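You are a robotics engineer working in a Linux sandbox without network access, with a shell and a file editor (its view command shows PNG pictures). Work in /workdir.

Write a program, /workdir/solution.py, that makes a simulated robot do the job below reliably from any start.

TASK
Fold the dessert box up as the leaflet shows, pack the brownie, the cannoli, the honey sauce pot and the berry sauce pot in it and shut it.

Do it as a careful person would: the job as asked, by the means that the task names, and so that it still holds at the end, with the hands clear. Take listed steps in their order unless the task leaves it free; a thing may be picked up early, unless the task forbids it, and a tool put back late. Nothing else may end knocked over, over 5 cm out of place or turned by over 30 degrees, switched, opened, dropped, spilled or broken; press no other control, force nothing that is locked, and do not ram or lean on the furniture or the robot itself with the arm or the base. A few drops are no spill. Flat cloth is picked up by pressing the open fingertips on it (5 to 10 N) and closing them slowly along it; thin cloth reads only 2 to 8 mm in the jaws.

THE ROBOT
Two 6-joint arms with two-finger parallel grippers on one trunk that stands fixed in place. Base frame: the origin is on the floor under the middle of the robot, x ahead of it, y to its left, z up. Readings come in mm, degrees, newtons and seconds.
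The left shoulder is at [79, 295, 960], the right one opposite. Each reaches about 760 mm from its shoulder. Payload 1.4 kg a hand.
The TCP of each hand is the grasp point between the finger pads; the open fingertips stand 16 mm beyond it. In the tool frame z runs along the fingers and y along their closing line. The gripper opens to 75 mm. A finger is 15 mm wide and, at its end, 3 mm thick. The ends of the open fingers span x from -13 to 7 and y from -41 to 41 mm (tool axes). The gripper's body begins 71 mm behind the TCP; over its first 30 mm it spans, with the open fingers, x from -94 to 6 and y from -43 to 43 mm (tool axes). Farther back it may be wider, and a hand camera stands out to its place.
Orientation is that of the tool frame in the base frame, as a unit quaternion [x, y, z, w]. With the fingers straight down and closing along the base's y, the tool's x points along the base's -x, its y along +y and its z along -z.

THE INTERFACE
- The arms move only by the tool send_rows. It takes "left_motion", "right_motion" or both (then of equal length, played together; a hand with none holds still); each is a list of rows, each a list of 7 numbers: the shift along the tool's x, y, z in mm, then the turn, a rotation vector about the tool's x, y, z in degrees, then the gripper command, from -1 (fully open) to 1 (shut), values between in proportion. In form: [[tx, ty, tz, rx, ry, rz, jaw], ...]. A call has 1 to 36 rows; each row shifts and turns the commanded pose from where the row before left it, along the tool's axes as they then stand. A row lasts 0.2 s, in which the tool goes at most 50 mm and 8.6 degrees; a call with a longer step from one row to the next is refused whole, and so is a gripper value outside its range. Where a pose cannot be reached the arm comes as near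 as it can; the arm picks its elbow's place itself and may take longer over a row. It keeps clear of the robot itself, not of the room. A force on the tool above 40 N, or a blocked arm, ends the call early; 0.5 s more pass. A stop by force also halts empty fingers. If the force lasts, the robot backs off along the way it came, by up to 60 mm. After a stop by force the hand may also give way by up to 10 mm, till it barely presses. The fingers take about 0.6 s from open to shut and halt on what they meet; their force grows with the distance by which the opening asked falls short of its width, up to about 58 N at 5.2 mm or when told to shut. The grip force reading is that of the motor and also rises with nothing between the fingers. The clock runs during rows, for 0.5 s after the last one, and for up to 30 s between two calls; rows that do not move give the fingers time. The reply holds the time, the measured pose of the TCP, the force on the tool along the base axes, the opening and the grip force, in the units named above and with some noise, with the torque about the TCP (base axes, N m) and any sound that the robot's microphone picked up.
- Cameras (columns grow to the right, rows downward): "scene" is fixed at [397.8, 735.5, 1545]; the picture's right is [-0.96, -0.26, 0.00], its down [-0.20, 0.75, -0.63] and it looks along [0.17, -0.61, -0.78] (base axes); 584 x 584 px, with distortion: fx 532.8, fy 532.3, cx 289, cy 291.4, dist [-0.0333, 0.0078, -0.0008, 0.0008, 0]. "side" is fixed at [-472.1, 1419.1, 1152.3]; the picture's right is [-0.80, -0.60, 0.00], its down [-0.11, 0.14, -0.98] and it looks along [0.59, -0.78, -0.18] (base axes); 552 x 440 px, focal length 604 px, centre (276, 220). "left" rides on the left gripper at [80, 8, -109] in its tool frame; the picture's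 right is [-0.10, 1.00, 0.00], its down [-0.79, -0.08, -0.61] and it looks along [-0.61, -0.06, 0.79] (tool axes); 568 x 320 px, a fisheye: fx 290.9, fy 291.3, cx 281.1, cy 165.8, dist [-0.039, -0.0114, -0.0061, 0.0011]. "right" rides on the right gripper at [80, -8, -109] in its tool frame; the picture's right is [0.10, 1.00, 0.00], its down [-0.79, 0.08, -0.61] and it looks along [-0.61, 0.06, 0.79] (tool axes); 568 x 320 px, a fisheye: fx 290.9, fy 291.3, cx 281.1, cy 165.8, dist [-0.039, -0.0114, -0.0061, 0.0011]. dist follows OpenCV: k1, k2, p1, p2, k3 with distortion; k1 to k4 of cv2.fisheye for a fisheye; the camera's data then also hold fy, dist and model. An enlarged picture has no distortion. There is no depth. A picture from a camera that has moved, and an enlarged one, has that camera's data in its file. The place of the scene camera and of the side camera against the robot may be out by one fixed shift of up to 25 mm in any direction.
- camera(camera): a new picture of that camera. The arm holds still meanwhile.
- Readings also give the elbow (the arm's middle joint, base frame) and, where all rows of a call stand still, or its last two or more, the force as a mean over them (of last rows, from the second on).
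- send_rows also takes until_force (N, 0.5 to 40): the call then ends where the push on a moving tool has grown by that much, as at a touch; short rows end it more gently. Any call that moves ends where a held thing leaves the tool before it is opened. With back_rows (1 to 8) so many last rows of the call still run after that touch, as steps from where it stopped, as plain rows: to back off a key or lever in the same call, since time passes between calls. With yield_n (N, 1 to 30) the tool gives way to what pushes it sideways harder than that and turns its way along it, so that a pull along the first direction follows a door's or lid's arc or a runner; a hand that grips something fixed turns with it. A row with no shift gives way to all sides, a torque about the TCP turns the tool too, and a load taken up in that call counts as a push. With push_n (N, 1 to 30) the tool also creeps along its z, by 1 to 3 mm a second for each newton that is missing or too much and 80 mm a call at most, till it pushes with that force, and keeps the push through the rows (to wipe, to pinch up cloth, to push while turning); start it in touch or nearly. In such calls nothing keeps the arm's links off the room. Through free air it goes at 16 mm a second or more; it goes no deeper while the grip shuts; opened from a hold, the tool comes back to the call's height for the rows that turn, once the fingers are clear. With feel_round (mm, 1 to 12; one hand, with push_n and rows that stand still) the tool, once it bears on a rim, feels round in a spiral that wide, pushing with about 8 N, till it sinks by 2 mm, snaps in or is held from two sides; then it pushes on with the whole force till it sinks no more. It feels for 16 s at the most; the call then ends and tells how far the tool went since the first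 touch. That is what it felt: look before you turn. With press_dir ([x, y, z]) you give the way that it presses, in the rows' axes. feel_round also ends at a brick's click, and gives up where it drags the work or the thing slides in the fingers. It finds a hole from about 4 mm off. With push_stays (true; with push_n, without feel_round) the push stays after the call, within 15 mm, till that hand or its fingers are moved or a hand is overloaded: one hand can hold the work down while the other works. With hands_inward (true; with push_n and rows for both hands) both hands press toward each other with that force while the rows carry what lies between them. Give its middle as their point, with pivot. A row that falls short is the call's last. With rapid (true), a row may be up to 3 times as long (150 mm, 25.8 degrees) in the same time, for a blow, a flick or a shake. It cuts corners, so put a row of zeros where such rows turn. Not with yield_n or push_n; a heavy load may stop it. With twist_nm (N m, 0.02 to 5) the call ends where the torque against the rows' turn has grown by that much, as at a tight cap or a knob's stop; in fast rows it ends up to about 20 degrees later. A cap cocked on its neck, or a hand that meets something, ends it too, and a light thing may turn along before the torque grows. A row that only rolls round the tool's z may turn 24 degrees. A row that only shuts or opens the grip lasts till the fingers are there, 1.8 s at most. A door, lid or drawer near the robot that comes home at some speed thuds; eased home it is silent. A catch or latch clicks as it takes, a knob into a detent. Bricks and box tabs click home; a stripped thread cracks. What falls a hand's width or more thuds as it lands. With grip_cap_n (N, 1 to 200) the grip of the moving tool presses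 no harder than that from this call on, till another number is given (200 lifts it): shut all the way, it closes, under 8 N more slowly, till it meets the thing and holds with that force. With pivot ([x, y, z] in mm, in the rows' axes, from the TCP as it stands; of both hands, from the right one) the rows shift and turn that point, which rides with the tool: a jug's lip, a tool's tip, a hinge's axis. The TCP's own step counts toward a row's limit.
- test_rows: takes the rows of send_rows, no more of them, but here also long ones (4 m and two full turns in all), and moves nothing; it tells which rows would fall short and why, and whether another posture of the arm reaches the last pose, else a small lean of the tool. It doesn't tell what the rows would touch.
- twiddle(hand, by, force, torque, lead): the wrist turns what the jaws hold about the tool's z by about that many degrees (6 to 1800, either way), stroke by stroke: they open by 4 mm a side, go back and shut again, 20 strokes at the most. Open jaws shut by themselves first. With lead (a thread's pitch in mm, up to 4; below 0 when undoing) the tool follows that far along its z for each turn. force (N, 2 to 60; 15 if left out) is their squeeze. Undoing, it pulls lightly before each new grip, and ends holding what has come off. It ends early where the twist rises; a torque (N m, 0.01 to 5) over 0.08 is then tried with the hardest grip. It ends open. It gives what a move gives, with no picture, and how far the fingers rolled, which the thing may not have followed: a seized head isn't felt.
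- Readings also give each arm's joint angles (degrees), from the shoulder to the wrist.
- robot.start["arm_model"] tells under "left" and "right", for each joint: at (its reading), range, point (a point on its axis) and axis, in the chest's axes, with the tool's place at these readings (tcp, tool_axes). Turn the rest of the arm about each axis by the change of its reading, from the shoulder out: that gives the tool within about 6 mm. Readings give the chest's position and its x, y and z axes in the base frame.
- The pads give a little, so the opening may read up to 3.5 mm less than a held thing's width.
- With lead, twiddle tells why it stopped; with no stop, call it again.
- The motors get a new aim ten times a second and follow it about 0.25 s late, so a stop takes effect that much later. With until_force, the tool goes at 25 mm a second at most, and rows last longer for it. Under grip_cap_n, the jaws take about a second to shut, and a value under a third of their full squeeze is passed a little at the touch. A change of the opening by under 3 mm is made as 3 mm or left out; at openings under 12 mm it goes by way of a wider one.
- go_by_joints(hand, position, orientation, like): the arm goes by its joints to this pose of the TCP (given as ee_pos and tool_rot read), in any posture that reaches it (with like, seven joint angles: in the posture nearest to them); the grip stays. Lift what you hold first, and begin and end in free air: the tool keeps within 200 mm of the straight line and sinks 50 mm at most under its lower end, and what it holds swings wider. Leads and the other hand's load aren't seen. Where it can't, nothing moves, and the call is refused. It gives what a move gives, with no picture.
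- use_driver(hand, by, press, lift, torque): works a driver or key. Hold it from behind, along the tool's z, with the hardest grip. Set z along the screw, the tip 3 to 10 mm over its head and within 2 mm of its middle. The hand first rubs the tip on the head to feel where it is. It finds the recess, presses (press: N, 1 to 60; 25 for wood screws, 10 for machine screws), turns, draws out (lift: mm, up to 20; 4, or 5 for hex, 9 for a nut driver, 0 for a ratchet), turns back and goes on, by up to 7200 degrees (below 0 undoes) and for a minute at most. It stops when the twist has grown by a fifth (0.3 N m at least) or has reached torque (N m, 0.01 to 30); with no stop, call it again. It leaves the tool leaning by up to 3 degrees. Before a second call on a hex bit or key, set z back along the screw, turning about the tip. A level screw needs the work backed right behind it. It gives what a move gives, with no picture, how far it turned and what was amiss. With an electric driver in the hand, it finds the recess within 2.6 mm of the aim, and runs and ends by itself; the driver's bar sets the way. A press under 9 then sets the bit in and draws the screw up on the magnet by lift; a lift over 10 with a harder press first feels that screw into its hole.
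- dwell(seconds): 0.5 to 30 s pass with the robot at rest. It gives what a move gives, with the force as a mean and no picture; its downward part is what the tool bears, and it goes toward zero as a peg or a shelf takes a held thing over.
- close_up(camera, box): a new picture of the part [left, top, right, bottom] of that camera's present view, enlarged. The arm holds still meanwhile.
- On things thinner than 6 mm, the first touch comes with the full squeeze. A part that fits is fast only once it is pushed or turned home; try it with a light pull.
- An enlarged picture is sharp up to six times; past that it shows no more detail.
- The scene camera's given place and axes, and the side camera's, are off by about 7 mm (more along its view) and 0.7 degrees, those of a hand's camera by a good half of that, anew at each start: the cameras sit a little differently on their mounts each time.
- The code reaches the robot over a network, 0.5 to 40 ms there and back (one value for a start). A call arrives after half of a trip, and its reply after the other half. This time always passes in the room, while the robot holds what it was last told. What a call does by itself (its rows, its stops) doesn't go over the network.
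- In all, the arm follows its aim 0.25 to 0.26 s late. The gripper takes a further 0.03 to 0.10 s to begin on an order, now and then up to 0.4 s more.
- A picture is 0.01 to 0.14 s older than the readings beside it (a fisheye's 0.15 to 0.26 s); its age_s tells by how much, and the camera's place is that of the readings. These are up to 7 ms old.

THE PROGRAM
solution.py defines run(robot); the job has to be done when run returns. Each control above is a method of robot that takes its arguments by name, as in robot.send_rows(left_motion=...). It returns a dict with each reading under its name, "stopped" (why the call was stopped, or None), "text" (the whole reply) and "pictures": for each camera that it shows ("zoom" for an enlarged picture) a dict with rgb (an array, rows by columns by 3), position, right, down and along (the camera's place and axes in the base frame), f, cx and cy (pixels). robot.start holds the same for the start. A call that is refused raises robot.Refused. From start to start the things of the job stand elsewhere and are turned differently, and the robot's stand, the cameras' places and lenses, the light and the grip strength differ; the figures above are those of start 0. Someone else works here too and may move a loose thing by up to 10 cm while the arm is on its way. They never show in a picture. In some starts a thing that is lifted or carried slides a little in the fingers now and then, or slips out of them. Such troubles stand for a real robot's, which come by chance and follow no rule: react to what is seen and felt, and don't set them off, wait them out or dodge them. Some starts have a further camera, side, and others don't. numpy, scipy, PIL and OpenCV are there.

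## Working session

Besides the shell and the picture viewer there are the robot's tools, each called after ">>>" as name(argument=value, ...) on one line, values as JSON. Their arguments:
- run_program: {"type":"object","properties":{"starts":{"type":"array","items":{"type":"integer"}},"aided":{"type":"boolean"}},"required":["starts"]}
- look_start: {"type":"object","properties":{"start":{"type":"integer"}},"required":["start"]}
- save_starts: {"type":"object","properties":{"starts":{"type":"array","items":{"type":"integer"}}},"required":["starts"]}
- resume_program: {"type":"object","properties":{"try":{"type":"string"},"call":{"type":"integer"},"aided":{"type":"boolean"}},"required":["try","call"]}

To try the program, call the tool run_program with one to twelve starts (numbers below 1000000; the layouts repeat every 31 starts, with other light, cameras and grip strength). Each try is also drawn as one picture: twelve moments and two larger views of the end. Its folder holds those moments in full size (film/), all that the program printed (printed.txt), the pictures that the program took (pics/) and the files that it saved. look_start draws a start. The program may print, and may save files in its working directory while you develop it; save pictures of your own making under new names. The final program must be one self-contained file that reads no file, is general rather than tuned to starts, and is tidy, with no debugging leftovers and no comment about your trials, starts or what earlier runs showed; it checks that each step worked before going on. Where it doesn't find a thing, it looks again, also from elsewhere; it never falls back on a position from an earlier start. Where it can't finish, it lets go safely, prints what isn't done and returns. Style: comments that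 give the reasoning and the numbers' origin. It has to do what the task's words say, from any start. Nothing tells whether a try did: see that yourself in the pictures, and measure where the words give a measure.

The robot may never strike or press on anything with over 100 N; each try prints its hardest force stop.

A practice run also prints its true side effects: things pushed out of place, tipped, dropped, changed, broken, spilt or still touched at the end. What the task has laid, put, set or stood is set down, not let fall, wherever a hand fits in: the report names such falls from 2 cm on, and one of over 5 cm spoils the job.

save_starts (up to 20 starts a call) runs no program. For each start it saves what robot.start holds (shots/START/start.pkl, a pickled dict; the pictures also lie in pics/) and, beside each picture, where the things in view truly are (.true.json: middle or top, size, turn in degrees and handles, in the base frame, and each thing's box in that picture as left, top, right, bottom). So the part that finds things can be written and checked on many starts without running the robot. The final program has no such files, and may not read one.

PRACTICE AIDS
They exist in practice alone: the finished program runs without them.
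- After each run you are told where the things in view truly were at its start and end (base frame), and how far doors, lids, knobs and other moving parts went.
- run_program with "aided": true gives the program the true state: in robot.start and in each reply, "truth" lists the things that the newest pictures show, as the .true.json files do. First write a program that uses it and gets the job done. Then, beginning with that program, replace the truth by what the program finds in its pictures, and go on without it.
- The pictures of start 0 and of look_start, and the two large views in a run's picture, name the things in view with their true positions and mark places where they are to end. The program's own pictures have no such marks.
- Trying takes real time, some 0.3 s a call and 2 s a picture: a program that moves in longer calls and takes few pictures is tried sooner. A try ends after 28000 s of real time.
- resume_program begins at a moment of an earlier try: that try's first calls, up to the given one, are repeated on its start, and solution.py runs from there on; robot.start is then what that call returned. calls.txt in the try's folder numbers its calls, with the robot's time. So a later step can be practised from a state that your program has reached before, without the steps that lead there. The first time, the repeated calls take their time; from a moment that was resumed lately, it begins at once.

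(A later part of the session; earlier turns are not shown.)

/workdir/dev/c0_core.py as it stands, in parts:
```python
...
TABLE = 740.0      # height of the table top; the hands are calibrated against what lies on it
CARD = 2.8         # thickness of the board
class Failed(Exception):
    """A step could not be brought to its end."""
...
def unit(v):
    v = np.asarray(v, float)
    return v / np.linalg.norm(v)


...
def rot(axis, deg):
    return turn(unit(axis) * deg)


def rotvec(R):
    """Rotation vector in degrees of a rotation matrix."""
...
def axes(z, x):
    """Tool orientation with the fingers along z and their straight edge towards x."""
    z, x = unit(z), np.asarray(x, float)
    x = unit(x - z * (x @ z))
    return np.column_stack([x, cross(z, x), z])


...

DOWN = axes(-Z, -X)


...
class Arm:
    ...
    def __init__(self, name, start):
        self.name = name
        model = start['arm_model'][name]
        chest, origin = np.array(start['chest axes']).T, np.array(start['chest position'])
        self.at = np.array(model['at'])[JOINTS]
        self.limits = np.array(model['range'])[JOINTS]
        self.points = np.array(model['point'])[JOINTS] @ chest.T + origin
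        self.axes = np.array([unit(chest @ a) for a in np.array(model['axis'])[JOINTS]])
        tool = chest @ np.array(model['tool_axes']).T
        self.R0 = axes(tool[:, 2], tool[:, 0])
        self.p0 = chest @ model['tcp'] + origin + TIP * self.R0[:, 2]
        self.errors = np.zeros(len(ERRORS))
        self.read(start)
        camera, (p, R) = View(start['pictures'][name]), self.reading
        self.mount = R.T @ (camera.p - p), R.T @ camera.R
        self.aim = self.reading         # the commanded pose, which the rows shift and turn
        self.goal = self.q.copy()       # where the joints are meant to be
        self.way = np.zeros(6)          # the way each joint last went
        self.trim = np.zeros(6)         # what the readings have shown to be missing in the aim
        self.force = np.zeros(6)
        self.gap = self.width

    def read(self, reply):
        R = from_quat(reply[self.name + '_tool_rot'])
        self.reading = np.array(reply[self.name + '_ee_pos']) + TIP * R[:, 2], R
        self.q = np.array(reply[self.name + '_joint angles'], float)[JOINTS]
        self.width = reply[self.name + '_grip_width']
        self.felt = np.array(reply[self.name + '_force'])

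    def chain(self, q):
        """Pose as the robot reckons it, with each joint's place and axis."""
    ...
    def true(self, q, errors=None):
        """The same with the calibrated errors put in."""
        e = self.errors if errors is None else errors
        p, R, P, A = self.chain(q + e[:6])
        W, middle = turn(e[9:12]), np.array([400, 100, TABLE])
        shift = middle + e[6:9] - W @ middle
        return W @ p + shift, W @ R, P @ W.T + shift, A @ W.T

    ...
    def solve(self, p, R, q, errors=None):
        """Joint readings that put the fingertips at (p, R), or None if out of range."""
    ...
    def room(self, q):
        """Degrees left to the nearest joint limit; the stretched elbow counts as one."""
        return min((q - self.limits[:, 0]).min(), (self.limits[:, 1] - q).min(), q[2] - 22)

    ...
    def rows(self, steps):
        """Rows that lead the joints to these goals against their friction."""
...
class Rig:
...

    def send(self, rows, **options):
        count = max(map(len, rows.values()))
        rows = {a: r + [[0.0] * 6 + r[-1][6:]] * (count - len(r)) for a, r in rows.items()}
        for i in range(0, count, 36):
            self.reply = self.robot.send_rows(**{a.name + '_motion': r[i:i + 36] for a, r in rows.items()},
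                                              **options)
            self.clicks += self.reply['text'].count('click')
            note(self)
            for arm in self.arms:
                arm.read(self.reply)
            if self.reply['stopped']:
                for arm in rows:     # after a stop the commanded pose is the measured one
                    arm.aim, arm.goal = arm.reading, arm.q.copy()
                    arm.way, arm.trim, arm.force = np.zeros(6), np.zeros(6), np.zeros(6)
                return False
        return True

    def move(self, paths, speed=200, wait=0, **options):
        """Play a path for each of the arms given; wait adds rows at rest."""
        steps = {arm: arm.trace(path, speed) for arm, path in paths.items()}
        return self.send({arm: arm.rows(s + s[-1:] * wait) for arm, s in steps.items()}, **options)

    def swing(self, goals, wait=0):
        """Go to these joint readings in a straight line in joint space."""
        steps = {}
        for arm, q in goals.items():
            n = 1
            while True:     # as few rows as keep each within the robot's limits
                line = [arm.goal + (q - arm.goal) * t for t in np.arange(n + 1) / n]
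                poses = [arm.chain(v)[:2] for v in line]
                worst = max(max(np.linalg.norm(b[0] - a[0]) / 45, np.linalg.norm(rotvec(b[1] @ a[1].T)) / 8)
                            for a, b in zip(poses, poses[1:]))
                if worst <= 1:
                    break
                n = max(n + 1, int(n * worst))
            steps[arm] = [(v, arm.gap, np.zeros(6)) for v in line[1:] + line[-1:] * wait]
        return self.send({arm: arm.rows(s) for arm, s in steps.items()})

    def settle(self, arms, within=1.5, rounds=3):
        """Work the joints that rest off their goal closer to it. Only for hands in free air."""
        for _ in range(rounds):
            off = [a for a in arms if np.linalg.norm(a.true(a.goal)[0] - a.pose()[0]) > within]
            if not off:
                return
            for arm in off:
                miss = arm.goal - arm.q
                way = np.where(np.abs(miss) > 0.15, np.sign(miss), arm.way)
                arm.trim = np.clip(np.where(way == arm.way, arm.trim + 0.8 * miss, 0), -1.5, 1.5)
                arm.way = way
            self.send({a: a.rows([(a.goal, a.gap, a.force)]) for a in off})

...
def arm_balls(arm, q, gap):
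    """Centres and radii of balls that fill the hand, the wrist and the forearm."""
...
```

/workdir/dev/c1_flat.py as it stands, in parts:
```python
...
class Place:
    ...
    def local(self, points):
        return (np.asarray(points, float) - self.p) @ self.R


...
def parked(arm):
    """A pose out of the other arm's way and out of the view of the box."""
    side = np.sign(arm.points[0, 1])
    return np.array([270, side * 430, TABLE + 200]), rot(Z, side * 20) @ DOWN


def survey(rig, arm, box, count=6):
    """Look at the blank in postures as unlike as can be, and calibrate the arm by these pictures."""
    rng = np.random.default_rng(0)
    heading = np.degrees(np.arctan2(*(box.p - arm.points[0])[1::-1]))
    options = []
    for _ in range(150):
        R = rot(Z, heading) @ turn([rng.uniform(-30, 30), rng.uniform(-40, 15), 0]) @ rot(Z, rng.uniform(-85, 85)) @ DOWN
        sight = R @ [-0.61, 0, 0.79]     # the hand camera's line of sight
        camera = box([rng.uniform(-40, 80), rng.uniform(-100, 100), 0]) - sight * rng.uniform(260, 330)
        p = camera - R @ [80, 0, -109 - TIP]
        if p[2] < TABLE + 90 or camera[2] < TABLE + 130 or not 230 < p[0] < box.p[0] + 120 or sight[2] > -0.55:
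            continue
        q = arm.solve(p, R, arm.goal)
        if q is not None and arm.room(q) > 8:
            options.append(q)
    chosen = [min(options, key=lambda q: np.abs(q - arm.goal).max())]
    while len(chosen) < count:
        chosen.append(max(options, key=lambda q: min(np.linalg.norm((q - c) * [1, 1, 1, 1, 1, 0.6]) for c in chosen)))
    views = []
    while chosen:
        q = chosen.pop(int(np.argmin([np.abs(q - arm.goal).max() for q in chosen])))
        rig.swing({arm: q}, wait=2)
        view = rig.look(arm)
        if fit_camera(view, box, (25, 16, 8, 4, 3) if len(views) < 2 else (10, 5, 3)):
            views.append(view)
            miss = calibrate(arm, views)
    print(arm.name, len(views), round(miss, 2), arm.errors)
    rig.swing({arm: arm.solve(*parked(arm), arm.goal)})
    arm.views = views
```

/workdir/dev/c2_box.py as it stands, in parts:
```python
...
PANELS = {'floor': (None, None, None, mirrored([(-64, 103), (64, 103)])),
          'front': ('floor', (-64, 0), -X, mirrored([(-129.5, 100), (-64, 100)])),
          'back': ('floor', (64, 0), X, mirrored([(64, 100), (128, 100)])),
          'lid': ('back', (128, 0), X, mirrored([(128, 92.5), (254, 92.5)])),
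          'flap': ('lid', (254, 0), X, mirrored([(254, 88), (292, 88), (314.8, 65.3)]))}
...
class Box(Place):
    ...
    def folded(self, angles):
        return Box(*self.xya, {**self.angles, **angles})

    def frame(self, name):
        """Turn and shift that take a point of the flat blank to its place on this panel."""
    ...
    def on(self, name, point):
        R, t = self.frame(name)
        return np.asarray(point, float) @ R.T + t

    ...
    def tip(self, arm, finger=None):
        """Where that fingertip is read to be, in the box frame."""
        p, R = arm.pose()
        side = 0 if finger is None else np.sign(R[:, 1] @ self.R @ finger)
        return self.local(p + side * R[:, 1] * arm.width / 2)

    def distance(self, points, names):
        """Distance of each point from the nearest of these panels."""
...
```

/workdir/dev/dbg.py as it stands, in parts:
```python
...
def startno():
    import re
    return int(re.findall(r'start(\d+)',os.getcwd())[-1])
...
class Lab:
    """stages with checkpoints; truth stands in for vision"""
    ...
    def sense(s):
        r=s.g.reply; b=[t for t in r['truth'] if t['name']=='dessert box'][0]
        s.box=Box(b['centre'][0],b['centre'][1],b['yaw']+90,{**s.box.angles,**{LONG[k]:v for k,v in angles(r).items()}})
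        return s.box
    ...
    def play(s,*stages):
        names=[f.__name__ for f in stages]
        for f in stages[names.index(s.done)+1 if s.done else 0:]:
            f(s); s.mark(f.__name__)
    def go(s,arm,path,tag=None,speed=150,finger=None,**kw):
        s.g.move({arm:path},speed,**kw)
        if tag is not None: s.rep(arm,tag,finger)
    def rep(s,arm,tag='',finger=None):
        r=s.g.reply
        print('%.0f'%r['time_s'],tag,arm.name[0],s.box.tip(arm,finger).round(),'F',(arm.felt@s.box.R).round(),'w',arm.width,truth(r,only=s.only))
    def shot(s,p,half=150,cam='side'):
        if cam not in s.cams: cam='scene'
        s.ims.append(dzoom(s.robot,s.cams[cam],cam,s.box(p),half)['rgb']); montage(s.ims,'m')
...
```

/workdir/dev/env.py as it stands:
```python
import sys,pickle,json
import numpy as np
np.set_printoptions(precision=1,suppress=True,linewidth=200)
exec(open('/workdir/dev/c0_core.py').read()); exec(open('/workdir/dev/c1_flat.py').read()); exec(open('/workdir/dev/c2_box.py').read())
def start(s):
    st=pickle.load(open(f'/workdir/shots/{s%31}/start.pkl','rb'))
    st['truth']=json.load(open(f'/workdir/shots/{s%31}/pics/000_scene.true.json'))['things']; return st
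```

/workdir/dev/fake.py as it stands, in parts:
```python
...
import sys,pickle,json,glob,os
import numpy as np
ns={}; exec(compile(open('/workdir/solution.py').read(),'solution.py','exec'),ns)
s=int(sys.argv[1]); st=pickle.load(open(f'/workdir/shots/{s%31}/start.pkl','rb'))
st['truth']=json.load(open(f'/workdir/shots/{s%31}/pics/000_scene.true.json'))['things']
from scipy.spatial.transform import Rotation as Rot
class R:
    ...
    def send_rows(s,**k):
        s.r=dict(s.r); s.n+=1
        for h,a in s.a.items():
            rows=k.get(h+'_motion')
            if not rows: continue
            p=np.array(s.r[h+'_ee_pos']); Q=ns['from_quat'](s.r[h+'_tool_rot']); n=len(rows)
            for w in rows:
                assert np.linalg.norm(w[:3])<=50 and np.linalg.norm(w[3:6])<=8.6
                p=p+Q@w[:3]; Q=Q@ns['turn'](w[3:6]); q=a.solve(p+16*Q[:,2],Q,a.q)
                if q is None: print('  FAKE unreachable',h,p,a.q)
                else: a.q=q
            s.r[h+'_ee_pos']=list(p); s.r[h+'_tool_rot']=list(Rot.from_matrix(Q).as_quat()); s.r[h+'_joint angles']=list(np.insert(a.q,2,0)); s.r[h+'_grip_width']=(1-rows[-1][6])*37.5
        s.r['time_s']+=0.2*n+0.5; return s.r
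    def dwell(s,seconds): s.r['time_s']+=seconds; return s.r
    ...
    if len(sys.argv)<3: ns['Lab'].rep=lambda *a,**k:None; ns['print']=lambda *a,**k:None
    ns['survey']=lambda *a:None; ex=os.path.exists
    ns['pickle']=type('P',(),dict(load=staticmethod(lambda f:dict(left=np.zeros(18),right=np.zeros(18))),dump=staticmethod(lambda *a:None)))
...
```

>>> resume_program(try="016_start21", call=26, aided=true)

```text
start 21: the program ran to its end; ended at 89 s after 16 calls; force stops 0; side effects: none; picture: runs/018_start21/film.png
truly, at the start (base frame, mm): dessert box middle [386.0, 152.0, 741.0], turned -87.0 degrees; brownie middle [471.0, -182.0, 762.0], turned -103.0 degrees; dessert box inside top [390.0, 152.0, 743.0], turned -87.0 degrees; cannoli middle [546.0, -178.0, 763.0], turned -91.0 degrees; honey sauce pot middle [399.0, -141.0, 762.0], turned -95.0 degrees; berry sauce pot middle [329.0, -190.0, 762.0], turned -95.0 degrees; dessert box front wall middle [290.0, 147.0, 741.0], turned to 0.0 degrees (shut 90.0, open 0.0); dessert box right front ear middle [297.0, 19.0, 741.0], turned to -0.0 degrees (shut 90.0, open 0.0); dessert box right outer wall middle [392.0, 16.0, 741.0], turned to 0.0 degrees (shut 90.0, open 0.0); dessert box left front ear middle [284.0, 276.0, 741.0], turned to -0.0 degrees (shut 90.0, open 0.0); dessert box left outer wall middle [379.0, 288.0, 741.0], turned to 0.0 degrees (shut 90.0, open 0.0); dessert box right wall top middle [394.0, -20.0, 741.0], turned to 0.0 degrees (shut 90.0, open 0.0); dessert box back wall middle [482.0, 157.0, 741.0], turned to -0.0 degrees (shut 90.0, open 0.0); dessert box left wall top middle [378.0, 324.0, 741.0], turned to 0.0 degrees (shut 90.0, open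 0.0); dessert box right inner wall middle [396.0, -55.0, 741.0], turned to 0.0 degrees (shut 90.0, open 0.0); dessert box right back ear middle [487.0, 28.0, 741.0], turned to 0.0 degrees (shut 90.0, open 0.0)
truly, at the end (base frame, mm): dessert box middle [379.0, 156.0, 742.0], turned -84.0 degrees; brownie middle [471.0, -182.0, 762.0], turned -103.0 degrees; dessert box inside top [383.0, 156.0, 743.0], turned -84.0 degrees; cannoli middle [546.0, -179.0, 763.0], turned -91.0 degrees; honey sauce pot middle [399.0, -141.0, 762.0], turned -95.0 degrees; berry sauce pot middle [329.0, -191.0, 762.0], turned -95.0 degrees; dessert box right front ear middle [310.0, 19.0, 767.0], turned to 0.0 degrees (shut 90.0, open 0.0); dessert box right wall top middle [397.0, -15.0, 742.0], turned to 0.0 degrees (shut 90.0, open 0.0); dessert box left front ear middle [284.0, 275.0, 767.0], turned to 0.0 degrees (shut 90.0, open 0.0); dessert box right inner wall middle [400.0, -50.0, 742.0], turned to 0.0 degrees (shut 90.0, open 0.0); dessert box right outer wall middle [393.0, 20.0, 742.0], turned to -0.0 degrees (shut 90.0, open 0.0); dessert box front wall middle [296.0, 147.0, 768.0], turned to 54.3 degrees (shut 90.0, open 0.0); dessert box right back ear middle [487.0, 38.0, 742.0], turned to 0.0 degrees (shut 90.0, open 0.0); dessert board middle [437.0, -170.0, 746.0], turned -95.0 degrees; dessert box left outer wall middle [365.0, 291.0, 742.0], turned to 0.0 degrees (shut 90.0, open 0.0); dessert box left wall top middle [361.0, 327.0, 742.0], turned to -0.0 degrees (shut 90.0, open 0.0)
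truly, parts that move: dessert box front wall turns from 90 (shut) to 0 (open) degrees: 0 at the start, 0 to 54.3 on the way, 54.3 at the end; dessert box right front ear turns from 90 (shut) to 0 (open) degrees: -0 at the start, -0 to -0 on the way, 0 at the end; dessert box right outer wall turns from 90 (shut) to 0 (open) degrees: 0 at the start, 0 to 0 on the way, -0 at the end; dessert box left front ear turns from 90 (shut) to 0 (open) degrees: -0 at the start, -0 to -0 on the way, 0 at the end; dessert box left outer wall turns from 90 (shut) to 0 (open) degrees: 0 at the start, 0 to 0 on the way, 0 at the end; dessert box right wall top turns from 90 (shut) to 0 (open) degrees: 0 at the start, 0 to 0 on the way, 0 at the end; dessert box back wall turns from 90 (shut) to 0 (open) degrees: -0 at the start, -0 to -0 on the way, -0 at the end; dessert box left wall top turns from 90 (shut) to 0 (open) degrees: 0 at the start, 0 to 0 on the way, -0 at the end
  !! 56.8 right hand out of reach, approached as far as the arm can: row 18 (row 18: the arm would meet the other arm; short by 4.0 mm and 1.0 degrees)
  !! 57.6 right hand out of reach, approached as far as the arm can: row 1 (row 1: the arm would meet the other arm; short by 32.0 mm and 1.0 degrees)
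  !! 58.3 right hand out of reach, approached as far as the arm can: row 1 (row 1: the arm would meet the other arm; short by 25.0 mm and 4.0 degrees)
  !! 59.9 right hand out of reach, approached as far as the arm can: row 1 (row 1: the arm would meet the other arm; short by 23.0 mm and 2.0 degrees)
60 hold r [  -6. -168.  137.] F [-1. -2.  2.] w 0.0 box(379,156,742,y6,t0) F=54
  !! 62.1 left hand out of reach, approached as far as the arm can: row 1 (row 1: the arm would meet the other arm; short by 24.0 mm and 2.0 degrees)
62 push l [-128.   56.   30.] F [-2.  0.  1.] w 0.0 box(379,156,742,y6,t0) F=54
63 push l [-136.   63.   15.] F [-0. -1.  2.] w 0.0 box(379,156,742,y6,t0) F=54
64 push l [-171.   75.   -7.] F [ 1. -1.  2.] w 0.0 box(379,156,742,y6,t0) F=54
72 8s l [-171.   75.   -7.] F [ 1. -1.  2.] w 0.0 box(379,156,742,y6,t0) F=54
  !! 74.6 left hand out of reach, approached as far as the arm can: row 8 (row 8: the arm would meet the robot's body; short by 5.0 mm and 0.0 degrees)
75 rest l [-194.   64.   77.] F [ 3. -3. -1.] w 0.0 box(379,156,742,y6,t0) F=54
  !! 75.9 left hand out of reach, approached as far as the arm can: row 4 (row 4: the arm would meet the other arm; short by 6.0 mm and 0.0 degrees)
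78 open l [-254.   89.  125.] F [ 3. -3.  0.] w 0.0 box(379,156,742,y6,t0) F=54
86 8s l [-254.   89.  125.] F [ 3. -3.  0.] w 0.0 box(379,156,742,y6,t0) F=54
  !! 88.6 left hand out of reach, approached as far as the arm can: row 8 (row 8: the arm would meet the other arm; short by 6.0 mm and 0.0 degrees)
89 rest l [-144.   71.  140.] F [-4.  2. -2.] w 0.0 box(379,156,742,y6,t0) F=54
## over: call 42 t 88.6 box(379,156,742,y6,t0) F=54
```

>>> resume_program(try="016_start25", call=26, aided=true)

```text
start 25: the program ran to its end; ended at 81 s after 17 calls; force stops 0; side effects: none; picture: runs/019_start25/film.png
truly, at the start (base frame, mm): dessert box middle [365.0, 120.0, 741.0], turned -97.0 degrees; brownie middle [402.0, -265.0, 762.0], turned 85.0 degrees; dessert box inside top [369.0, 119.0, 743.0], turned -97.0 degrees; cannoli middle [328.0, -278.0, 763.0], turned 97.0 degrees; honey sauce pot middle [479.0, -297.0, 762.0], turned 93.0 degrees; berry sauce pot middle [541.0, -239.0, 762.0], turned 93.0 degrees; dessert board middle [438.0, -273.0, 746.0], turned 93.0 degrees; dessert box right front ear middle [255.0, 3.0, 741.0], turned to -0.0 degrees (shut 90.0, open 0.0); dessert box front wall middle [269.0, 131.0, 741.0], turned to 0.0 degrees (shut 90.0, open 0.0); dessert box right outer wall middle [349.0, -15.0, 741.0], turned to 0.0 degrees (shut 90.0, open 0.0); dessert box right wall top middle [345.0, -51.0, 741.0], turned to 0.0 degrees (shut 90.0, open 0.0); dessert box right inner wall middle [341.0, -86.0, 741.0], turned to 0.0 degrees (shut 90.0, open 0.0); dessert box right back ear middle [445.0, -19.0, 741.0], turned to 0.0 degrees (shut 90.0, open 0.0); dessert box left front ear middle [285.0, 258.0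, 741.0], turned to -0.0 degrees (shut 90.0, open 0.0); dessert box back wall middle [461.0, 109.0, 741.0], turned to -0.0 degrees (shut 90.0, open 0.0); dessert box left outer wall middle [380.0, 255.0, 741.0], turned to 0.0 degrees (shut 90.0, open 0.0)
truly, at the end (base frame, mm): dessert box middle [361.0, 109.0, 742.0], turned -98.0 degrees; brownie middle [402.0, -265.0, 762.0], turned 85.0 degrees; dessert box inside top [365.0, 109.0, 743.0], turned -98.0 degrees; cannoli middle [328.0, -278.0, 763.0], turned 97.0 degrees; honey sauce pot middle [479.0, -297.0, 762.0], turned 93.0 degrees; berry sauce pot middle [541.0, -239.0, 762.0], turned 93.0 degrees; dessert box right outer wall middle [341.0, -25.0, 742.0], turned to 0.0 degrees (shut 90.0, open 0.0); dessert box right wall top middle [335.0, -61.0, 742.0], turned to -0.0 degrees (shut 90.0, open 0.0); dessert box right front ear middle [260.0, -6.0, 767.0], turned to 0.0 degrees (shut 90.0, open 0.0); dessert box right inner wall middle [330.0, -96.0, 742.0], turned to 0.0 degrees (shut 90.0, open 0.0); dessert box right back ear middle [436.0, -32.0, 742.0], turned to 0.0 degrees (shut 90.0, open 0.0); dessert box left back ear middle [474.0, 222.0, 742.0], turned to 0.2 degrees (shut 90.0, open 0.0); dessert box front wall middle [279.0, 121.0, 768.0], turned to 54.2 degrees (shut 90.0, open 0.0); dessert box back wall middle [456.0, 95.0, 742.0], turned to -0.0 degrees (shut 90.0, open 0.0); dessert box left lid wing middle [568.0, 196.0, 742.0], turned to 0.2 degrees (shut 90.0, open 0.0); dessert box left outer wall middle [381.0, 244.0, 742.0], turned to 0.0 degrees (shut 90.0, open 0.0)
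truly, parts that move: dessert box right front ear turns from 90 (shut) to 0 (open) degrees: -0 at the start, -0 to -0 on the way, 0 at the end; dessert box front wall turns from 90 (shut) to 0 (open) degrees: 0 at the start, 0 to 103.5 on the way, 54.2 at the end; dessert box right outer wall turns from 90 (shut) to 0 (open) degrees: 0 at the start, 0 to 0.1 on the way, 0 at the end; dessert box right wall top turns from 90 (shut) to 0 (open) degrees: 0 at the start, 0 to 0 on the way, -0 at the end; dessert box right inner wall turns from 90 (shut) to 0 (open) degrees: 0 at the start, 0 to 0 on the way, 0 at the end; dessert box right back ear turns from 90 (shut) to 0 (open) degrees: 0 at the start, 0 to 0 on the way, 0 at the end; dessert box left front ear turns from 90 (shut) to 0 (open) degrees: -0 at the start, -0 to -0 on the way, 0 at the end; dessert box back wall turns from 90 (shut) to 0 (open) degrees: -0 at the start, -0.1 to 0.2 on the way, -0 at the end
  !! 57.9 right hand out of reach, approached as far as the arm can: row 19 (row 19: the arm would meet the other arm; short by 6.0 mm and 2.0 degrees)
  !! 58.6 right hand out of reach, approached as far as the arm can: row 1 (row 1: the arm would meet the other arm; short by 32.0 mm and 0.0 degrees)
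  !! 59.4 right hand out of reach, approached as far as the arm can: row 1 (row 1: the arm would meet the other arm; short by 23.0 mm and 4.0 degrees)
  !! 60.9 right hand out of reach, approached as far as the arm can: row 1 (row 1: the arm would meet the other arm; short by 36.0 mm and 3.0 degrees)
61 hold r [  15. -137.  136.] F [-4. -4. -0.] w 0.0 box(363,113,742,y-6,t0) 
67 above l [268. 100.   7.] F [11. -1. -3.] w 74.9 box(363,113,742,y-6,t0) 
69 in l [268.  84.   3.] F [-10.   6.   9.] w 74.9 box(363,113,742,y-6,t0) 
70 lift8 l [267.  58.  34.] F [ 9. -1. -2.] w 74.9 box(361,109,742,y-8,t0) 
71 lift20 l [248.  59.  94.] F [11.  1. -0.] w 74.9 box(361,109,742,y-8,t0) 
73 lift35 l [195.  62. 154.] F [9. 1. 1.] w 74.9 box(361,109,742,y-8,t0) 
74 lift50 l [123.  65. 188.] F [6. 0. 1.] w 74.9 box(361,109,742,y-8,t0) 
80 5s l [122.  31. 203.] F [6. 0. 1.] w 74.9 box(361,109,742,y-8,t0) 
81 off l [119. 137. 182.] F [-3. -1. -1.] w 74.9 box(361,109,742,y-8,t0) 
## over: call 43 t 81.2 box(361,109,742,y-8,t0) F=54
```

```bash
cd /workdir/dev; cat > c3_plan.py <<'E'


# ---------------------------------------------------------------- planning

ARM_GAP = 22     # the robot's own check between the arms is this much wider than my balls at worst


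class Sweep:
    """All the balls of an arm along its way, given as (joint readings, gap, ...) steps."""

    def __init__(self, arm, steps):
        balls = [arm_balls(arm, step[0], step[1]) for step in steps]
        self.centres, self.radii = np.vstack([b[0] for b in balls]), np.concatenate([b[1] for b in balls])
        self.room = min(arm.room(step[0]) for step in steps)

    def to_arm(self, other):
        return (cdist(self.centres, other.centres) - self.radii[:, None] - other.radii).min() - ARM_GAP

    def to_box(self, boxes, panels=PANELS, thicker=0):
        """Clearance from these panels; balls up to radius `thicker` (the fingers' ends) may touch."""
        use = self.radii > thicker
        return min((box.distance(self.centres[use], panels) - self.radii[use]).min() for box in boxes)

    def to_room(self, above=0):
        """Clearance of the hand's body from the table, and of all from the robot's shelf."""
        x, _, z = self.centres.T
        shelf = np.hypot(np.maximum(x - 160, 0), np.maximum(np.abs(z - 832) - 33, 0)) - 12
        table = np.where((self.radii > 9) | (above > 0), z - TABLE - above, np.inf)
        return (np.minimum(shelf, table) - self.radii).min()


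def resting(arm):
    return Sweep(arm, [(arm.goal, arm.gap)])


def reach(arm, p, R):
    """Joint readings for a pose, or None."""
    away = p - arm.points[0]
    for roll in (50, -50):
        seed = np.array([0, 30, 85, 60, 90, roll], float)
        seed[0] = arm.at[0] + np.sign(arm.axes[0, 2]) * (azimuth(away) - azimuth(arm.points[3] - arm.points[0]))
        q = arm.solve(p, R, seed)
        if q is not None:
            return q


def follow(arm, path):
    """Steps (joint readings, gap) at the poses of a path, or None where one is out of reach."""
    steps = []
    for p, R, gap, *_ in path:
        q = arm.solve(p, R, steps[-1][0]) if steps else reach(arm, p, R)
        if q is None:
            return None
        steps.append((q, max(gap, 0)))
    return steps


def travel(rig, arm, pose, box, gap=None):
    """Bring a hand through free air to a pose, round the box and the other arm."""
    gap = (pose[2] if len(pose) > 2 else arm.gap) if gap is None else gap
    q, other = reach(arm, *pose[:2]), resting(rig.other(arm))
    if q is None:
        raise Failed('the %s arm does not reach %s' % (arm.name, np.round(pose[0])))
    if arm.lost:
        rig.regain(arm)

    def clearance(line):
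        sweep = Sweep(arm, [(v, g) for v in line for g in {arm.gap, gap}])
        return min(sweep.to_arm(other) + 15, sweep.to_box([box]), sweep.to_room(20) + 10)
    nodes = [arm.goal, q, reach(arm, *parked(arm))]
    for end in nodes[:2]:
        p, R = arm.true(end)[:2]
        home = unit((arm.points[0] - p) * [1, 1, 0])
        side = Y * np.sign(arm.points[0, 1])
        for shift in (-70 * R[:, 2], 70 * Z, 150 * Z, 100 * Z + 90 * home, 190 * Z + 90 * home, 100 * Z + 130 * side):
            nodes.append(arm.solve(p + shift, R, end))
    nodes = [n for n in nodes if n is not None]
    slack = [min(25, clearance([n])) for n in nodes]
    length = cdist(*[np.array(nodes) * [8, 7, 5, 3, 3, 2]] * 2)     # roughly mm at the hand
    cost, checked = length + 30, set()
    while True:     # shortest route; its legs are looked at only when they are wanted
        before = dijkstra(cost, indices=1, return_predecessors=True)[1]
        route = [0]
        while route[-1] != 1:
            route.append(before[route[-1]])
        legs = [leg for leg in zip(route, route[1:]) if leg not in checked]
        if not legs:
            break
        for i, j in legs:
            t = np.linspace(0, 1, int(length[i, j] / 25) + 3)[1:-1]
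            wanted = np.interp(t, [0, 0.3, 0.7, 1], [slack[i] if i < 2 else 25, 22, 22, slack[j] if j < 2 else 25])
            line = nodes[i] + t[:, None] * (nodes[j] - nodes[i])
            short = max(min(w, 22) - 3 - clearance([v]) for w, v in zip(wanted, line))
            cost[i, j] = cost[j, i] = length[i, j] + 30 + 100 * max(short, 0)
            checked |= {(i, j), (j, i)}
    rig.swing(arm, [nodes[i] for i in route[1:]], gap)


def park(rig, arm, box):
    if np.linalg.norm(arm.true(arm.goal)[0] - parked(arm)[0]) > 5:
        travel(rig, arm, parked(arm), box)


def leaning(towards, tilt, roll):
    """Tool orientation whose fingers point down and by `tilt` to this azimuth; unrolled, the
    camera is on the side that the fingers point away from."""
    return rot(Z, towards) @ rot(Y, -tilt) @ rot(Z, roll) @ DOWN


def plan_hold(arm, box, points, work, boxes):
    """The best way to press on the floor, at one of these points, clear of the other arm's work."""
    best = -np.inf, None, None
    for rank, point in enumerate(points):
        point = np.array([*point, CARD])
        heading = azimuth(box(point) - arm.points[0]) - box.xya[2]
        for tilt, aside, roll in product((15, 28, 40), (0, -35, 35), (0, -45, 45, -90, 90)):
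            R = leaning(heading + aside, tilt, roll)
            q = reach(arm, *box.pose(point, R, 0)[:2])
            if q is None:
                continue
            sweep = Sweep(arm, [(q, 0)])
            price = 1.5 * rank + tilt / 20 + abs(aside) / 35
            score = min(25, 2 * (sweep.room - 6), sweep.to_room())
            if score - price > best[0]:
                score = min(score, sweep.to_arm(work))
            if score - price > best[0]:
                score = min(score, sweep.to_box(boxes, list(PANELS)[1:], 4) + 10)
            if score - price > best[0] and arm.solve(box(point + [0, 0, 50]), box.R @ R, q) is not None:
                best = score - price, point, R
    return best


def hold(rig, arm, box, point, R, force=20):
    """Press the floor on the table with the shut fingers."""
    travel(rig, arm, box.pose(point + 45 * Z, R, 0), box)
    rig.move({arm: [box.pose(point + 14 * Z, R, 0)]}, 120)
    point = point - 0.8 * (box.tip(arm) - point) * [1, 1, 0]     # make up for what the soft joints missed
    rig.move({arm: [box.pose(point, R, 0), box.pose(point, R, 0, None, -force * Z)]}, 70)


def lift_off(rig, arm, height=45):
    p, R = arm.true(arm.goal)[:2]
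    rig.move({arm: [(p, R), (p + height * Z, R)]}, 200)
E
python3 - <<'E'
s=open('/workdir/dev/c0_core.py').read()
s=s.replace('''import numpy as np
import cv2
from scipy.ndimage import map_coordinates
from scipy.optimize import least_squares
''','''from itertools import product

import cv2
import numpy as np
from scipy.ndimage import map_coordinates
from scipy.optimize import least_squares
from scipy.sparse.csgraph import dijkstra
from scipy.spatial.distance import cdist
''')
s=s.replace('''DOWN = axes(-Z, -X)
''','''def azimuth(v):
    return np.degrees(np.arctan2(v[1], v[0]))


DOWN = axes(-Z, -X)
''')
s=s.replace('''        self.gap = self.width

''','''        self.gap = self.width
        self.lost = False               # whether the robot has changed the commanded pose

''',1)
s=s.replace('''    def send(self, rows, **options):''','''    def other(self, arm):
        return self.right if arm is self.left else self.left

    def send(self, rows, **options):''')
s=s.replace('''                arm.read(self.reply)
            if self.reply['stopped']:
                for arm in rows:     # after a stop the commanded pose is the measured one
                    arm.aim, arm.goal = arm.reading, arm.q.copy()
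                    arm.way, arm.trim, arm.force = np.zeros(6), np.zeros(6), np.zeros(6)
                return False
        return True
''','''                arm.read(self.reply)
            short = [arm for arm in rows if arm.name + ' hand out of reach' in self.reply['text']]
            if self.reply['stopped'] or short:
                for arm in rows:     # the commanded pose is then about the measured one
                    arm.aim, arm.goal, arm.lost = arm.reading, arm.q.copy(), True
                    arm.way, arm.trim, arm.force = np.zeros(6), np.zeros(6), np.zeros(6)
                return False
        return True

    def regain(self, arm):
        """Command the pose that the hand has, so that the commanded pose is known again."""
        reply, name = self.reply, arm.name
        try:
            self.reply = self.robot.go_by_joints(hand=name, position=reply[name + '_ee_pos'],
                                                 orientation=reply[name + '_tool_rot'],
                                                 like=reply[name + '_joint angles'])
        except self.robot.Refused:
            return
        arm.aim, arm.goal, arm.way, arm.lost = arm.reading, arm.q.copy(), np.zeros(6), False
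        arm.read(self.reply)
''')
i=s.index('    def swing(self'); j=s.index('    def settle(')
s=s[:i]+'''    def swing(self, arm, goals, gap=None, wait=0):
        """Go through these joint readings in straight lines in joint space."""
        line = [arm.goal]
        for q in goals:
            n = 1
            while True:     # as few rows as keep each within the robot's limits
                leg = [line[-1] + (q - line[-1]) * t for t in np.arange(n + 1) / n]
                poses = [arm.chain(v)[:2] for v in leg]
                worst = max(max(np.linalg.norm(b[0] - a[0]) / 45, np.linalg.norm(rotvec(b[1] @ a[1].T)) / 8)
                            for a, b in zip(poses, poses[1:]))
                if worst <= 1:
                    break
                n = max(n + 1, int(n * worst))
            line += leg[1:]
        gap = arm.gap if gap is None else gap
        return self.send({arm: arm.rows([(v, gap, np.zeros(6)) for v in line[1:] + line[-1:] * wait])})

'''+s[j:]
open('/workdir/dev/c0_core.py','w').write(s)
s=open('/workdir/dev/c1_flat.py').read()
s=s.replace("rig.swing({arm: q}, wait=2)","rig.swing(arm, [q], wait=2)").replace("rig.swing({arm: arm.solve(*parked(arm), arm.goal)})","rig.swing(arm, [arm.solve(*parked(arm), arm.goal)])")
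open('/workdir/dev/c1_flat.py','w').write(s)
s=open('/workdir/dev/env.py').read()
s=s.replace("exec(open('/workdir/dev/c2_box.py').read())","exec(open('/workdir/dev/c2_box.py').read()); exec(open('/workdir/dev/c3_plan.py').read())")
open('/workdir/dev/env.py','w').write(s)
s=open('/workdir/dev/fake.py').read()
s=s.replace("        s.r['time_s']+=0.2*n+0.5; return s.r","""                d=ns['between'](*[ns['arm_balls'](v,v.q,40) for v in s.a.values()])
                if d<12: print('  FAKE arms near',h,round(d),'call',s.n); 
        s.r['time_s']+=0.2*n+0.5; return s.r""")
open('/workdir/dev/fake.py','w').write(s)
E
cat > e9.py <<'E'
def front(L): pass
def lean(L): pass
def held(L,worker,path,boxes,points,H=20):
    g=L.g; holder=g.other(worker); steps=follow(worker,path); assert steps,'worker unreachable'
    work=Sweep(worker,steps); t=time.time(); sc,pt,R=plan_hold(holder,L.box,points,work,boxes)
    print('hold',round(sc),pt,R[:,2]*100,R[:,0]*100,'work room',round(work.room),round(work.to_room()),'t',round(time.time()-t,1))
    if sc<-10: raise Failed('no hold')
    travel(g,worker,path[0],L.box); hold(g,holder,L.box,pt,R,H); L.rep(holder,'hold')
def over(L):
    g=L.g; l,r=g.arms; b=L.sense(); R0=axes(-Z,Y)
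    if startno()==25: return hook(L)
    L.only=['F']
    def pose(a,rad=55,f=0,off=-5): return b.pose(np.array([-64,50,1.4])+rot(Y,a)@[-rad,0,off],R0,0,None,rot(Y,a)@[0,0,f])
    held(L,l,[b.pose([-130,50,60],R0,0)]+[pose(a) for a in (50,90,130,175)],[b.folded({'front':a}) for a in (54,130,175)],[(45,20),(45,0),(45,-30),(45,-60)])
    L.go(l,[pose(a,f=2+a/15) for a in np.linspace(50,150,8)],'push',100)
    L.go(l,[pose(165,f=15)],'push',100); L.go(l,[pose(178,f=22)],'push',100)
    g.reply=L.robot.dwell(seconds=8); L.rep(l,'8s')
    L.go(l,[pose(a) for a in np.linspace(170,50,6)]+[b.pose([-130,50,35],R0,0)],'rest',200)
    g.move({l:[b.pose([-130,50,100],R0,0),b.pose([-20,50,100],R0,0),b.pose([-20,50,45],R0,0)]},200)
    L.go(l,[pose(a,f=-(100-a)/7,off=5) for a in np.linspace(100,15,6)],'open',100)
    g.reply=L.robot.dwell(seconds=8); L.rep(l,'8s')
    L.go(l,[pose(a,off=5) for a in np.linspace(15,120,6)],'rest',200)
def hook(L):
    g=L.g; l,r=g.arms; b=L.box; L.only=['B','lid','tuck','lw']
    R=rot(X,-20)@rot(Y,-33)@DOWN
    def pose(a,C=4,dy=0,up=0,F=None):
        f=b.folded({'back':a,'lid':0.7*a}); p=b.local(f.on('flap',[272,88+dy,0]))+up*Z; n=b.R.T@f.frame('flap')[0]@Z
        return b.pose(p-n*min(a/4,8),R,75,Y,-C*Y+n*a/25 if F is None else F)
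    held(L,l,[pose(0,0,12,40)]+[pose(a) for a in (0,20,40)],[b,b.folded({'back':40,'lid':28})],[(25,0),(25,-30),(10,-60)])
    g.move({l:[pose(0,0,14,15)]},240); g.settle([l]); L.rep(l,'above',Y)
    L.go(l,[pose(0,0,14),pose(0,0,14,F=-3*Z),pose(0,F=-3*Z-5*Y)],'in',40,Y); L.shot([272,88,20],70)
    for a in (8,20,30,40):
        L.go(l,[pose(a-5),pose(a)],'lift%d'%a,100,Y)
    L.shot([150,0,80],200)
    g.reply=L.robot.dwell(seconds=5); L.rep(l,'5s')
    L.go(l,[pose(40,0,50)],'off',100,Y)
def run(robot):
    Lab(robot).play(front,lean,over)
E
cd /workdir; cat > mk.sh <<'E'
#!/bin/bash
cd /workdir/dev; cat c[0-9]_*.py dbg.py "$@" > ../solution.py; python3 -m py_compile ../solution.py
E
./mk.sh e9.py; for s in 21 25; do python3 dev/fake.py $s v 2>&1 | grep -v '^[0-9]' | tail; done
```

```text
  File "/workdir/dev/fake.py", line 24
    d=ns['between'](*[ns['arm_balls'](v,v.q,40) for v in s.a.values()])
IndentationError: unexpected indent
  File "/workdir/dev/fake.py", line 24
    d=ns['between'](*[ns['arm_balls'](v,v.q,40) for v in s.a.values()])
IndentationError: unexpected indent
```

```bash
cd /workdir; python3 - <<'E'
s=open('/workdir/dev/fake.py').read()
s=s.replace("                d=ns['between']","            d=ns['between']").replace("                if d<12","            if d<12")
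s=s.replace("ns['survey']=lambda *a:None","ns['survey']=lambda *a:None; ns['Lab'].sense0=ns['Lab'].sense")
open('/workdir/dev/fake.py','w').write(s)
E
sed -i 's/def front(L): pass/def front(L): L.box.angles["front"]=54/' dev/e9.py; ./mk.sh e9.py
for s in 21 25; do python3 dev/fake.py $s v 2>&1 | grep -v '^[0-9]' | tail; done
```

```text
hold 13 [ 45.  -60.    2.8] [ 12.8  63.  -76.6] [-98.   19.9  -0. ] work room 38 43 t 0.6
fake ok 21 40 s 12 calls
hold 24 [25.   0.   2.8] [ 13.5  22.1 -96.6] [-85.4  52.   -0. ] work room 38 39 t 0.2
fake ok 25 27 s 15 calls
```

>>> resume_program(try="016_start21", call=26, aided=true)

```text
start 21: the program ran to its end; ended at 92 s after 13 calls; force stops 0; side effects: dessert box is still touched; dessert box front is still touched; picture: runs/020_start21/film.png
truly, at the start (base frame, mm): dessert box middle [386.0, 152.0, 741.0], turned -87.0 degrees; brownie middle [471.0, -182.0, 762.0], turned -103.0 degrees; dessert box inside top [390.0, 152.0, 743.0], turned -87.0 degrees; cannoli middle [546.0, -178.0, 763.0], turned -91.0 degrees; honey sauce pot middle [399.0, -141.0, 762.0], turned -95.0 degrees; berry sauce pot middle [329.0, -190.0, 762.0], turned -95.0 degrees; dessert box front wall middle [290.0, 147.0, 741.0], turned to 0.0 degrees (shut 90.0, open 0.0); dessert box right front ear middle [297.0, 19.0, 741.0], turned to -0.0 degrees (shut 90.0, open 0.0); dessert box right outer wall middle [392.0, 16.0, 741.0], turned to 0.0 degrees (shut 90.0, open 0.0); dessert box left front ear middle [284.0, 276.0, 741.0], turned to -0.0 degrees (shut 90.0, open 0.0); dessert box left outer wall middle [379.0, 288.0, 741.0], turned to 0.0 degrees (shut 90.0, open 0.0); dessert box right wall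 top middle [394.0, -20.0, 741.0], turned to 0.0 degrees (shut 90.0, open 0.0); dessert box back wall middle [482.0, 157.0, 741.0], turned to -0.0 degrees (shut 90.0, open 0.0); dessert box left wall top middle [378.0, 324.0, 741.0], turned to 0.0 degrees (shut 90.0, open 0.0); dessert box right inner wall middle [396.0, -55.0, 741.0], turned to 0.0 degrees (shut 90.0, open 0.0); dessert box right back ear middle [487.0, 28.0, 741.0], turned to 0.0 degrees (shut 90.0, open 0.0)
truly, at the end (base frame, mm): dessert box middle [381.0, 157.0, 741.0], turned -85.0 degrees; brownie middle [471.0, -182.0, 762.0], turned -103.0 degrees; dessert box inside top [385.0, 157.0, 743.0], turned -85.0 degrees; cannoli middle [546.0, -179.0, 763.0], turned -91.0 degrees; honey sauce pot middle [399.0, -141.0, 762.0], turned -95.0 degrees; berry sauce pot middle [329.0, -191.0, 762.0], turned -95.0 degrees; dessert box front wall middle [328.0, 152.0, 772.0], turned to 109.6 degrees (shut 90.0, open 0.0); dessert box right outer wall middle [393.0, 21.0, 742.0], turned to 0.0 degrees (shut 90.0, open 0.0); dessert box right back ear middle [487.0, 37.0, 742.0], turned to 0.0 degrees (shut 90.0, open 0.0); dessert box left front ear middle [316.0, 280.0, 771.0], turned to 0.0 degrees (shut 90.0, open 0.0); dessert box back wall middle [477.0, 165.0, 742.0], turned to 0.0 degrees (shut 90.0, open 0.0); dessert box right wall top middle [396.0, -15.0, 742.0], turned to 0.0 degrees (shut 90.0, open 0.0); dessert box right front ear middle [339.0, 24.0, 771.0], turned to -0.0 degrees (shut 90.0, open 0.0); dessert box left outer wall middle [369.0, 292.0, 742.0], turned to 0.0 degrees (shut 90.0, open 0.0); dessert box right inner wall middle [399.0, -50.0, 742.0], turned to 0.0 degrees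 (shut 90.0, open 0.0); dessert box left wall top middle [366.0, 328.0, 742.0], turned to -0.0 degrees (shut 90.0, open 0.0)
truly, parts that move: dessert box front wall turns from 90 (shut) to 0 (open) degrees: 0 at the start, 0 to 109.6 on the way, 109.6 at the end; dessert box right front ear turns from 90 (shut) to 0 (open) degrees: -0 at the start, -0 to -0 on the way, -0 at the end; dessert box right outer wall turns from 90 (shut) to 0 (open) degrees: 0 at the start, 0 to 0 on the way, 0 at the end; dessert box left front ear turns from 90 (shut) to 0 (open) degrees: -0 at the start, -0 to -0 on the way, 0 at the end; dessert box left outer wall turns from 90 (shut) to 0 (open) degrees: 0 at the start, 0 to 0.1 on the way, 0 at the end; dessert box right wall top turns from 90 (shut) to 0 (open) degrees: 0 at the start, 0 to 0 on the way, 0 at the end; dessert box back wall turns from 90 (shut) to 0 (open) degrees: -0 at the start, -0 to -0 on the way, 0 at the end; dessert box left wall top turns from 90 (shut) to 0 (open) degrees: 0 at the start, 0 to 0 on the way, -0 at the end
hold 13 [ 45.  -60.    2.8] [ 15.2  62.4 -76.6] [-97.1  23.7  -0. ] work room 37 35 t 0.5
61 hold r [ 41. -67. -10.] F [-6. -2. 22.] w 0.0 box(379,156,741,y6,t0) F=54
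64 push l [16. 43. 25.] F [-5.  2.  1.] w 0.0 box(380,156,741,y5,t0) F=55
65 push l [ 6. 45.  2.] F [-5.  2.  2.] w 0.0 box(380,156,741,y5,t0) F=55
66 push l [ 2. 43. -3.] F [-4.  1. 14.] w 0.0 box(380,156,741,y5,t0) F=55
74 8s l [ 2. 43. -3.] F [-4.  1. 14.] w 0.0 box(381,156,741,y5,t0) F=55
77 rest l [-132.   54.   36.] F [ 4. -3. -2.] w 0.0 box(381,156,741,y5,t0) F=42
81 open l [-151.   69.   10.] F [1. 2. 4.] w 0.0 box(381,156,741,y5,t0) F=42
90 8s l [-151.   69.   10.] F [1. 2. 4.] w 0.0 box(381,156,741,y5,t0) F=42
92 rest l [-47.  54.  43.] F [-7.  3.  2.] w 0.0 box(381,157,741,y5,t0) F=110
## over: call 39 t 91.7 box(381,157,741,y5,t0) F=110
```

>>> resume_program(try="016_start25", call=26, aided=true)

```text
start 25: the program ran to its end; ended at 81 s after 17 calls; force stops 0; side effects: dessert box is still touched; picture: runs/021_start25/film.png
truly, at the start (base frame, mm): dessert box middle [365.0, 120.0, 741.0], turned -97.0 degrees; brownie middle [402.0, -265.0, 762.0], turned 85.0 degrees; dessert box inside top [369.0, 119.0, 743.0], turned -97.0 degrees; cannoli middle [328.0, -278.0, 763.0], turned 97.0 degrees; honey sauce pot middle [479.0, -297.0, 762.0], turned 93.0 degrees; berry sauce pot middle [541.0, -239.0, 762.0], turned 93.0 degrees; dessert board middle [438.0, -273.0, 746.0], turned 93.0 degrees; dessert box right front ear middle [255.0, 3.0, 741.0], turned to -0.0 degrees (shut 90.0, open 0.0); dessert box front wall middle [269.0, 131.0, 741.0], turned to 0.0 degrees (shut 90.0, open 0.0); dessert box right outer wall middle [349.0, -15.0, 741.0], turned to 0.0 degrees (shut 90.0, open 0.0); dessert box right wall top middle [345.0, -51.0, 741.0], turned to 0.0 degrees (shut 90.0, open 0.0); dessert box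 right inner wall middle [341.0, -86.0, 741.0], turned to 0.0 degrees (shut 90.0, open 0.0); dessert box right back ear middle [445.0, -19.0, 741.0], turned to 0.0 degrees (shut 90.0, open 0.0); dessert box left front ear middle [285.0, 258.0, 741.0], turned to -0.0 degrees (shut 90.0, open 0.0); dessert box back wall middle [461.0, 109.0, 741.0], turned to -0.0 degrees (shut 90.0, open 0.0); dessert box left outer wall middle [380.0, 255.0, 741.0], turned to 0.0 degrees (shut 90.0, open 0.0)
truly, at the end (base frame, mm): dessert box middle [363.0, 113.0, 741.0], turned -96.0 degrees; brownie middle [402.0, -265.0, 762.0], turned 85.0 degrees; dessert box inside top [367.0, 112.0, 743.0], turned -96.0 degrees; cannoli middle [328.0, -278.0, 763.0], turned 97.0 degrees; honey sauce pot middle [479.0, -297.0, 762.0], turned 93.0 degrees; berry sauce pot middle [541.0, -239.0, 762.0], turned 93.0 degrees; dessert box back wall middle [459.0, 103.0, 742.0], turned to 0.4 degrees (shut 90.0, open 0.0); dessert box front wall middle [281.0, 122.0, 768.0], turned to 54.3 degrees (shut 90.0, open 0.0); dessert box right outer wall middle [349.0, -22.0, 742.0], turned to 0.1 degrees (shut 90.0, open 0.0); dessert box left outer wall middle [378.0, 248.0, 742.0], turned to 0.0 degrees (shut 90.0, open 0.0); dessert box right back ear middle [444.0, -25.0, 742.0], turned to -0.0 degrees (shut 90.0, open 0.0); dessert box left back ear middle [472.0, 231.0, 742.0], turned to 0.2 degrees (shut 90.0, open 0.0); dessert box right front ear middle [268.0, -6.0, 767.0], turned to 0.0 degrees (shut 90.0, open 0.0); dessert box left front ear middle [295.0, 250.0, 767.0], turned to 0.0 degrees (shut 90.0, open 0.0); dessert box right wall top middle [345.0, -58.0, 742.0], turned to -0.0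 degrees (shut 90.0, open 0.0); dessert box lid middle [554.0, 93.0, 742.0], turned to -0.6 degrees (shut 90.0, open 0.0)
truly, parts that move: dessert box right front ear turns from 90 (shut) to 0 (open) degrees: -0 at the start, -0 to -0 on the way, 0 at the end; dessert box front wall turns from 90 (shut) to 0 (open) degrees: 0 at the start, 0 to 54.3 on the way, 54.3 at the end; dessert box right outer wall turns from 90 (shut) to 0 (open) degrees: 0 at the start, 0 to 0.1 on the way, 0.1 at the end; dessert box right wall top turns from 90 (shut) to 0 (open) degrees: 0 at the start, 0 to 0 on the way, -0 at the end; dessert box right inner wall turns from 90 (shut) to 0 (open) degrees: 0 at the start, 0 to 0 on the way, 0 at the end; dessert box right back ear turns from 90 (shut) to 0 (open) degrees: 0 at the start, 0 to 0 on the way, -0 at the end; dessert box left front ear turns from 90 (shut) to 0 (open) degrees: -0 at the start, -0 to -0 on the way, 0 at the end; dessert box back wall turns from 90 (shut) to 0 (open) degrees: -0 at the start, -0 to 4.6 on the way, 0.4 at the end
hold 24 [25.   0.   2.8] [ 14.   21.8 -96.6] [-84.2  53.9  -0. ] work room 34 39 t 0.3
64 hold r [23. -2. -4.] F [-5. -4. 22.] w 0.0 box(363,113,741,y-6,t0) 
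67 above l [267. 103.   6.] F [ 8.  0. -3.] w 74.9 box(363,113,741,y-6,t0) 
69 in l [269.  81.   3.] F [-13.   7.   9.] w 74.9 box(363,113,741,y-6,t0) 
70 lift8 l [268.  81.  28.] F [11.  3. -3.] w 74.9 box(363,113,741,y-6,t0) B=5 lid=3
71 lift20 l [248.  59.  95.] F [11. -1. -1.] w 74.9 box(363,113,741,y-6,t0) 
73 lift30 l [214.  63. 135.] F [ 9.  0. -0.] w 74.9 box(363,113,741,y-6,t0) 
74 lift40 l [170.  64. 167.] F [ 8. -0.  1.] w 74.9 box(363,113,741,y-6,t0) 
80 5s l [169.  30. 182.] F [ 8. -0.  1.] w 74.9 box(363,113,741,y-6,t0) 
81 off l [170. 140. 165.] F [ 1. -0. -3.] w 74.9 box(363,113,741,y-6,t0) 
## over: call 43 t 81.2 box(363,113,741,y-6,t0) F=54
```

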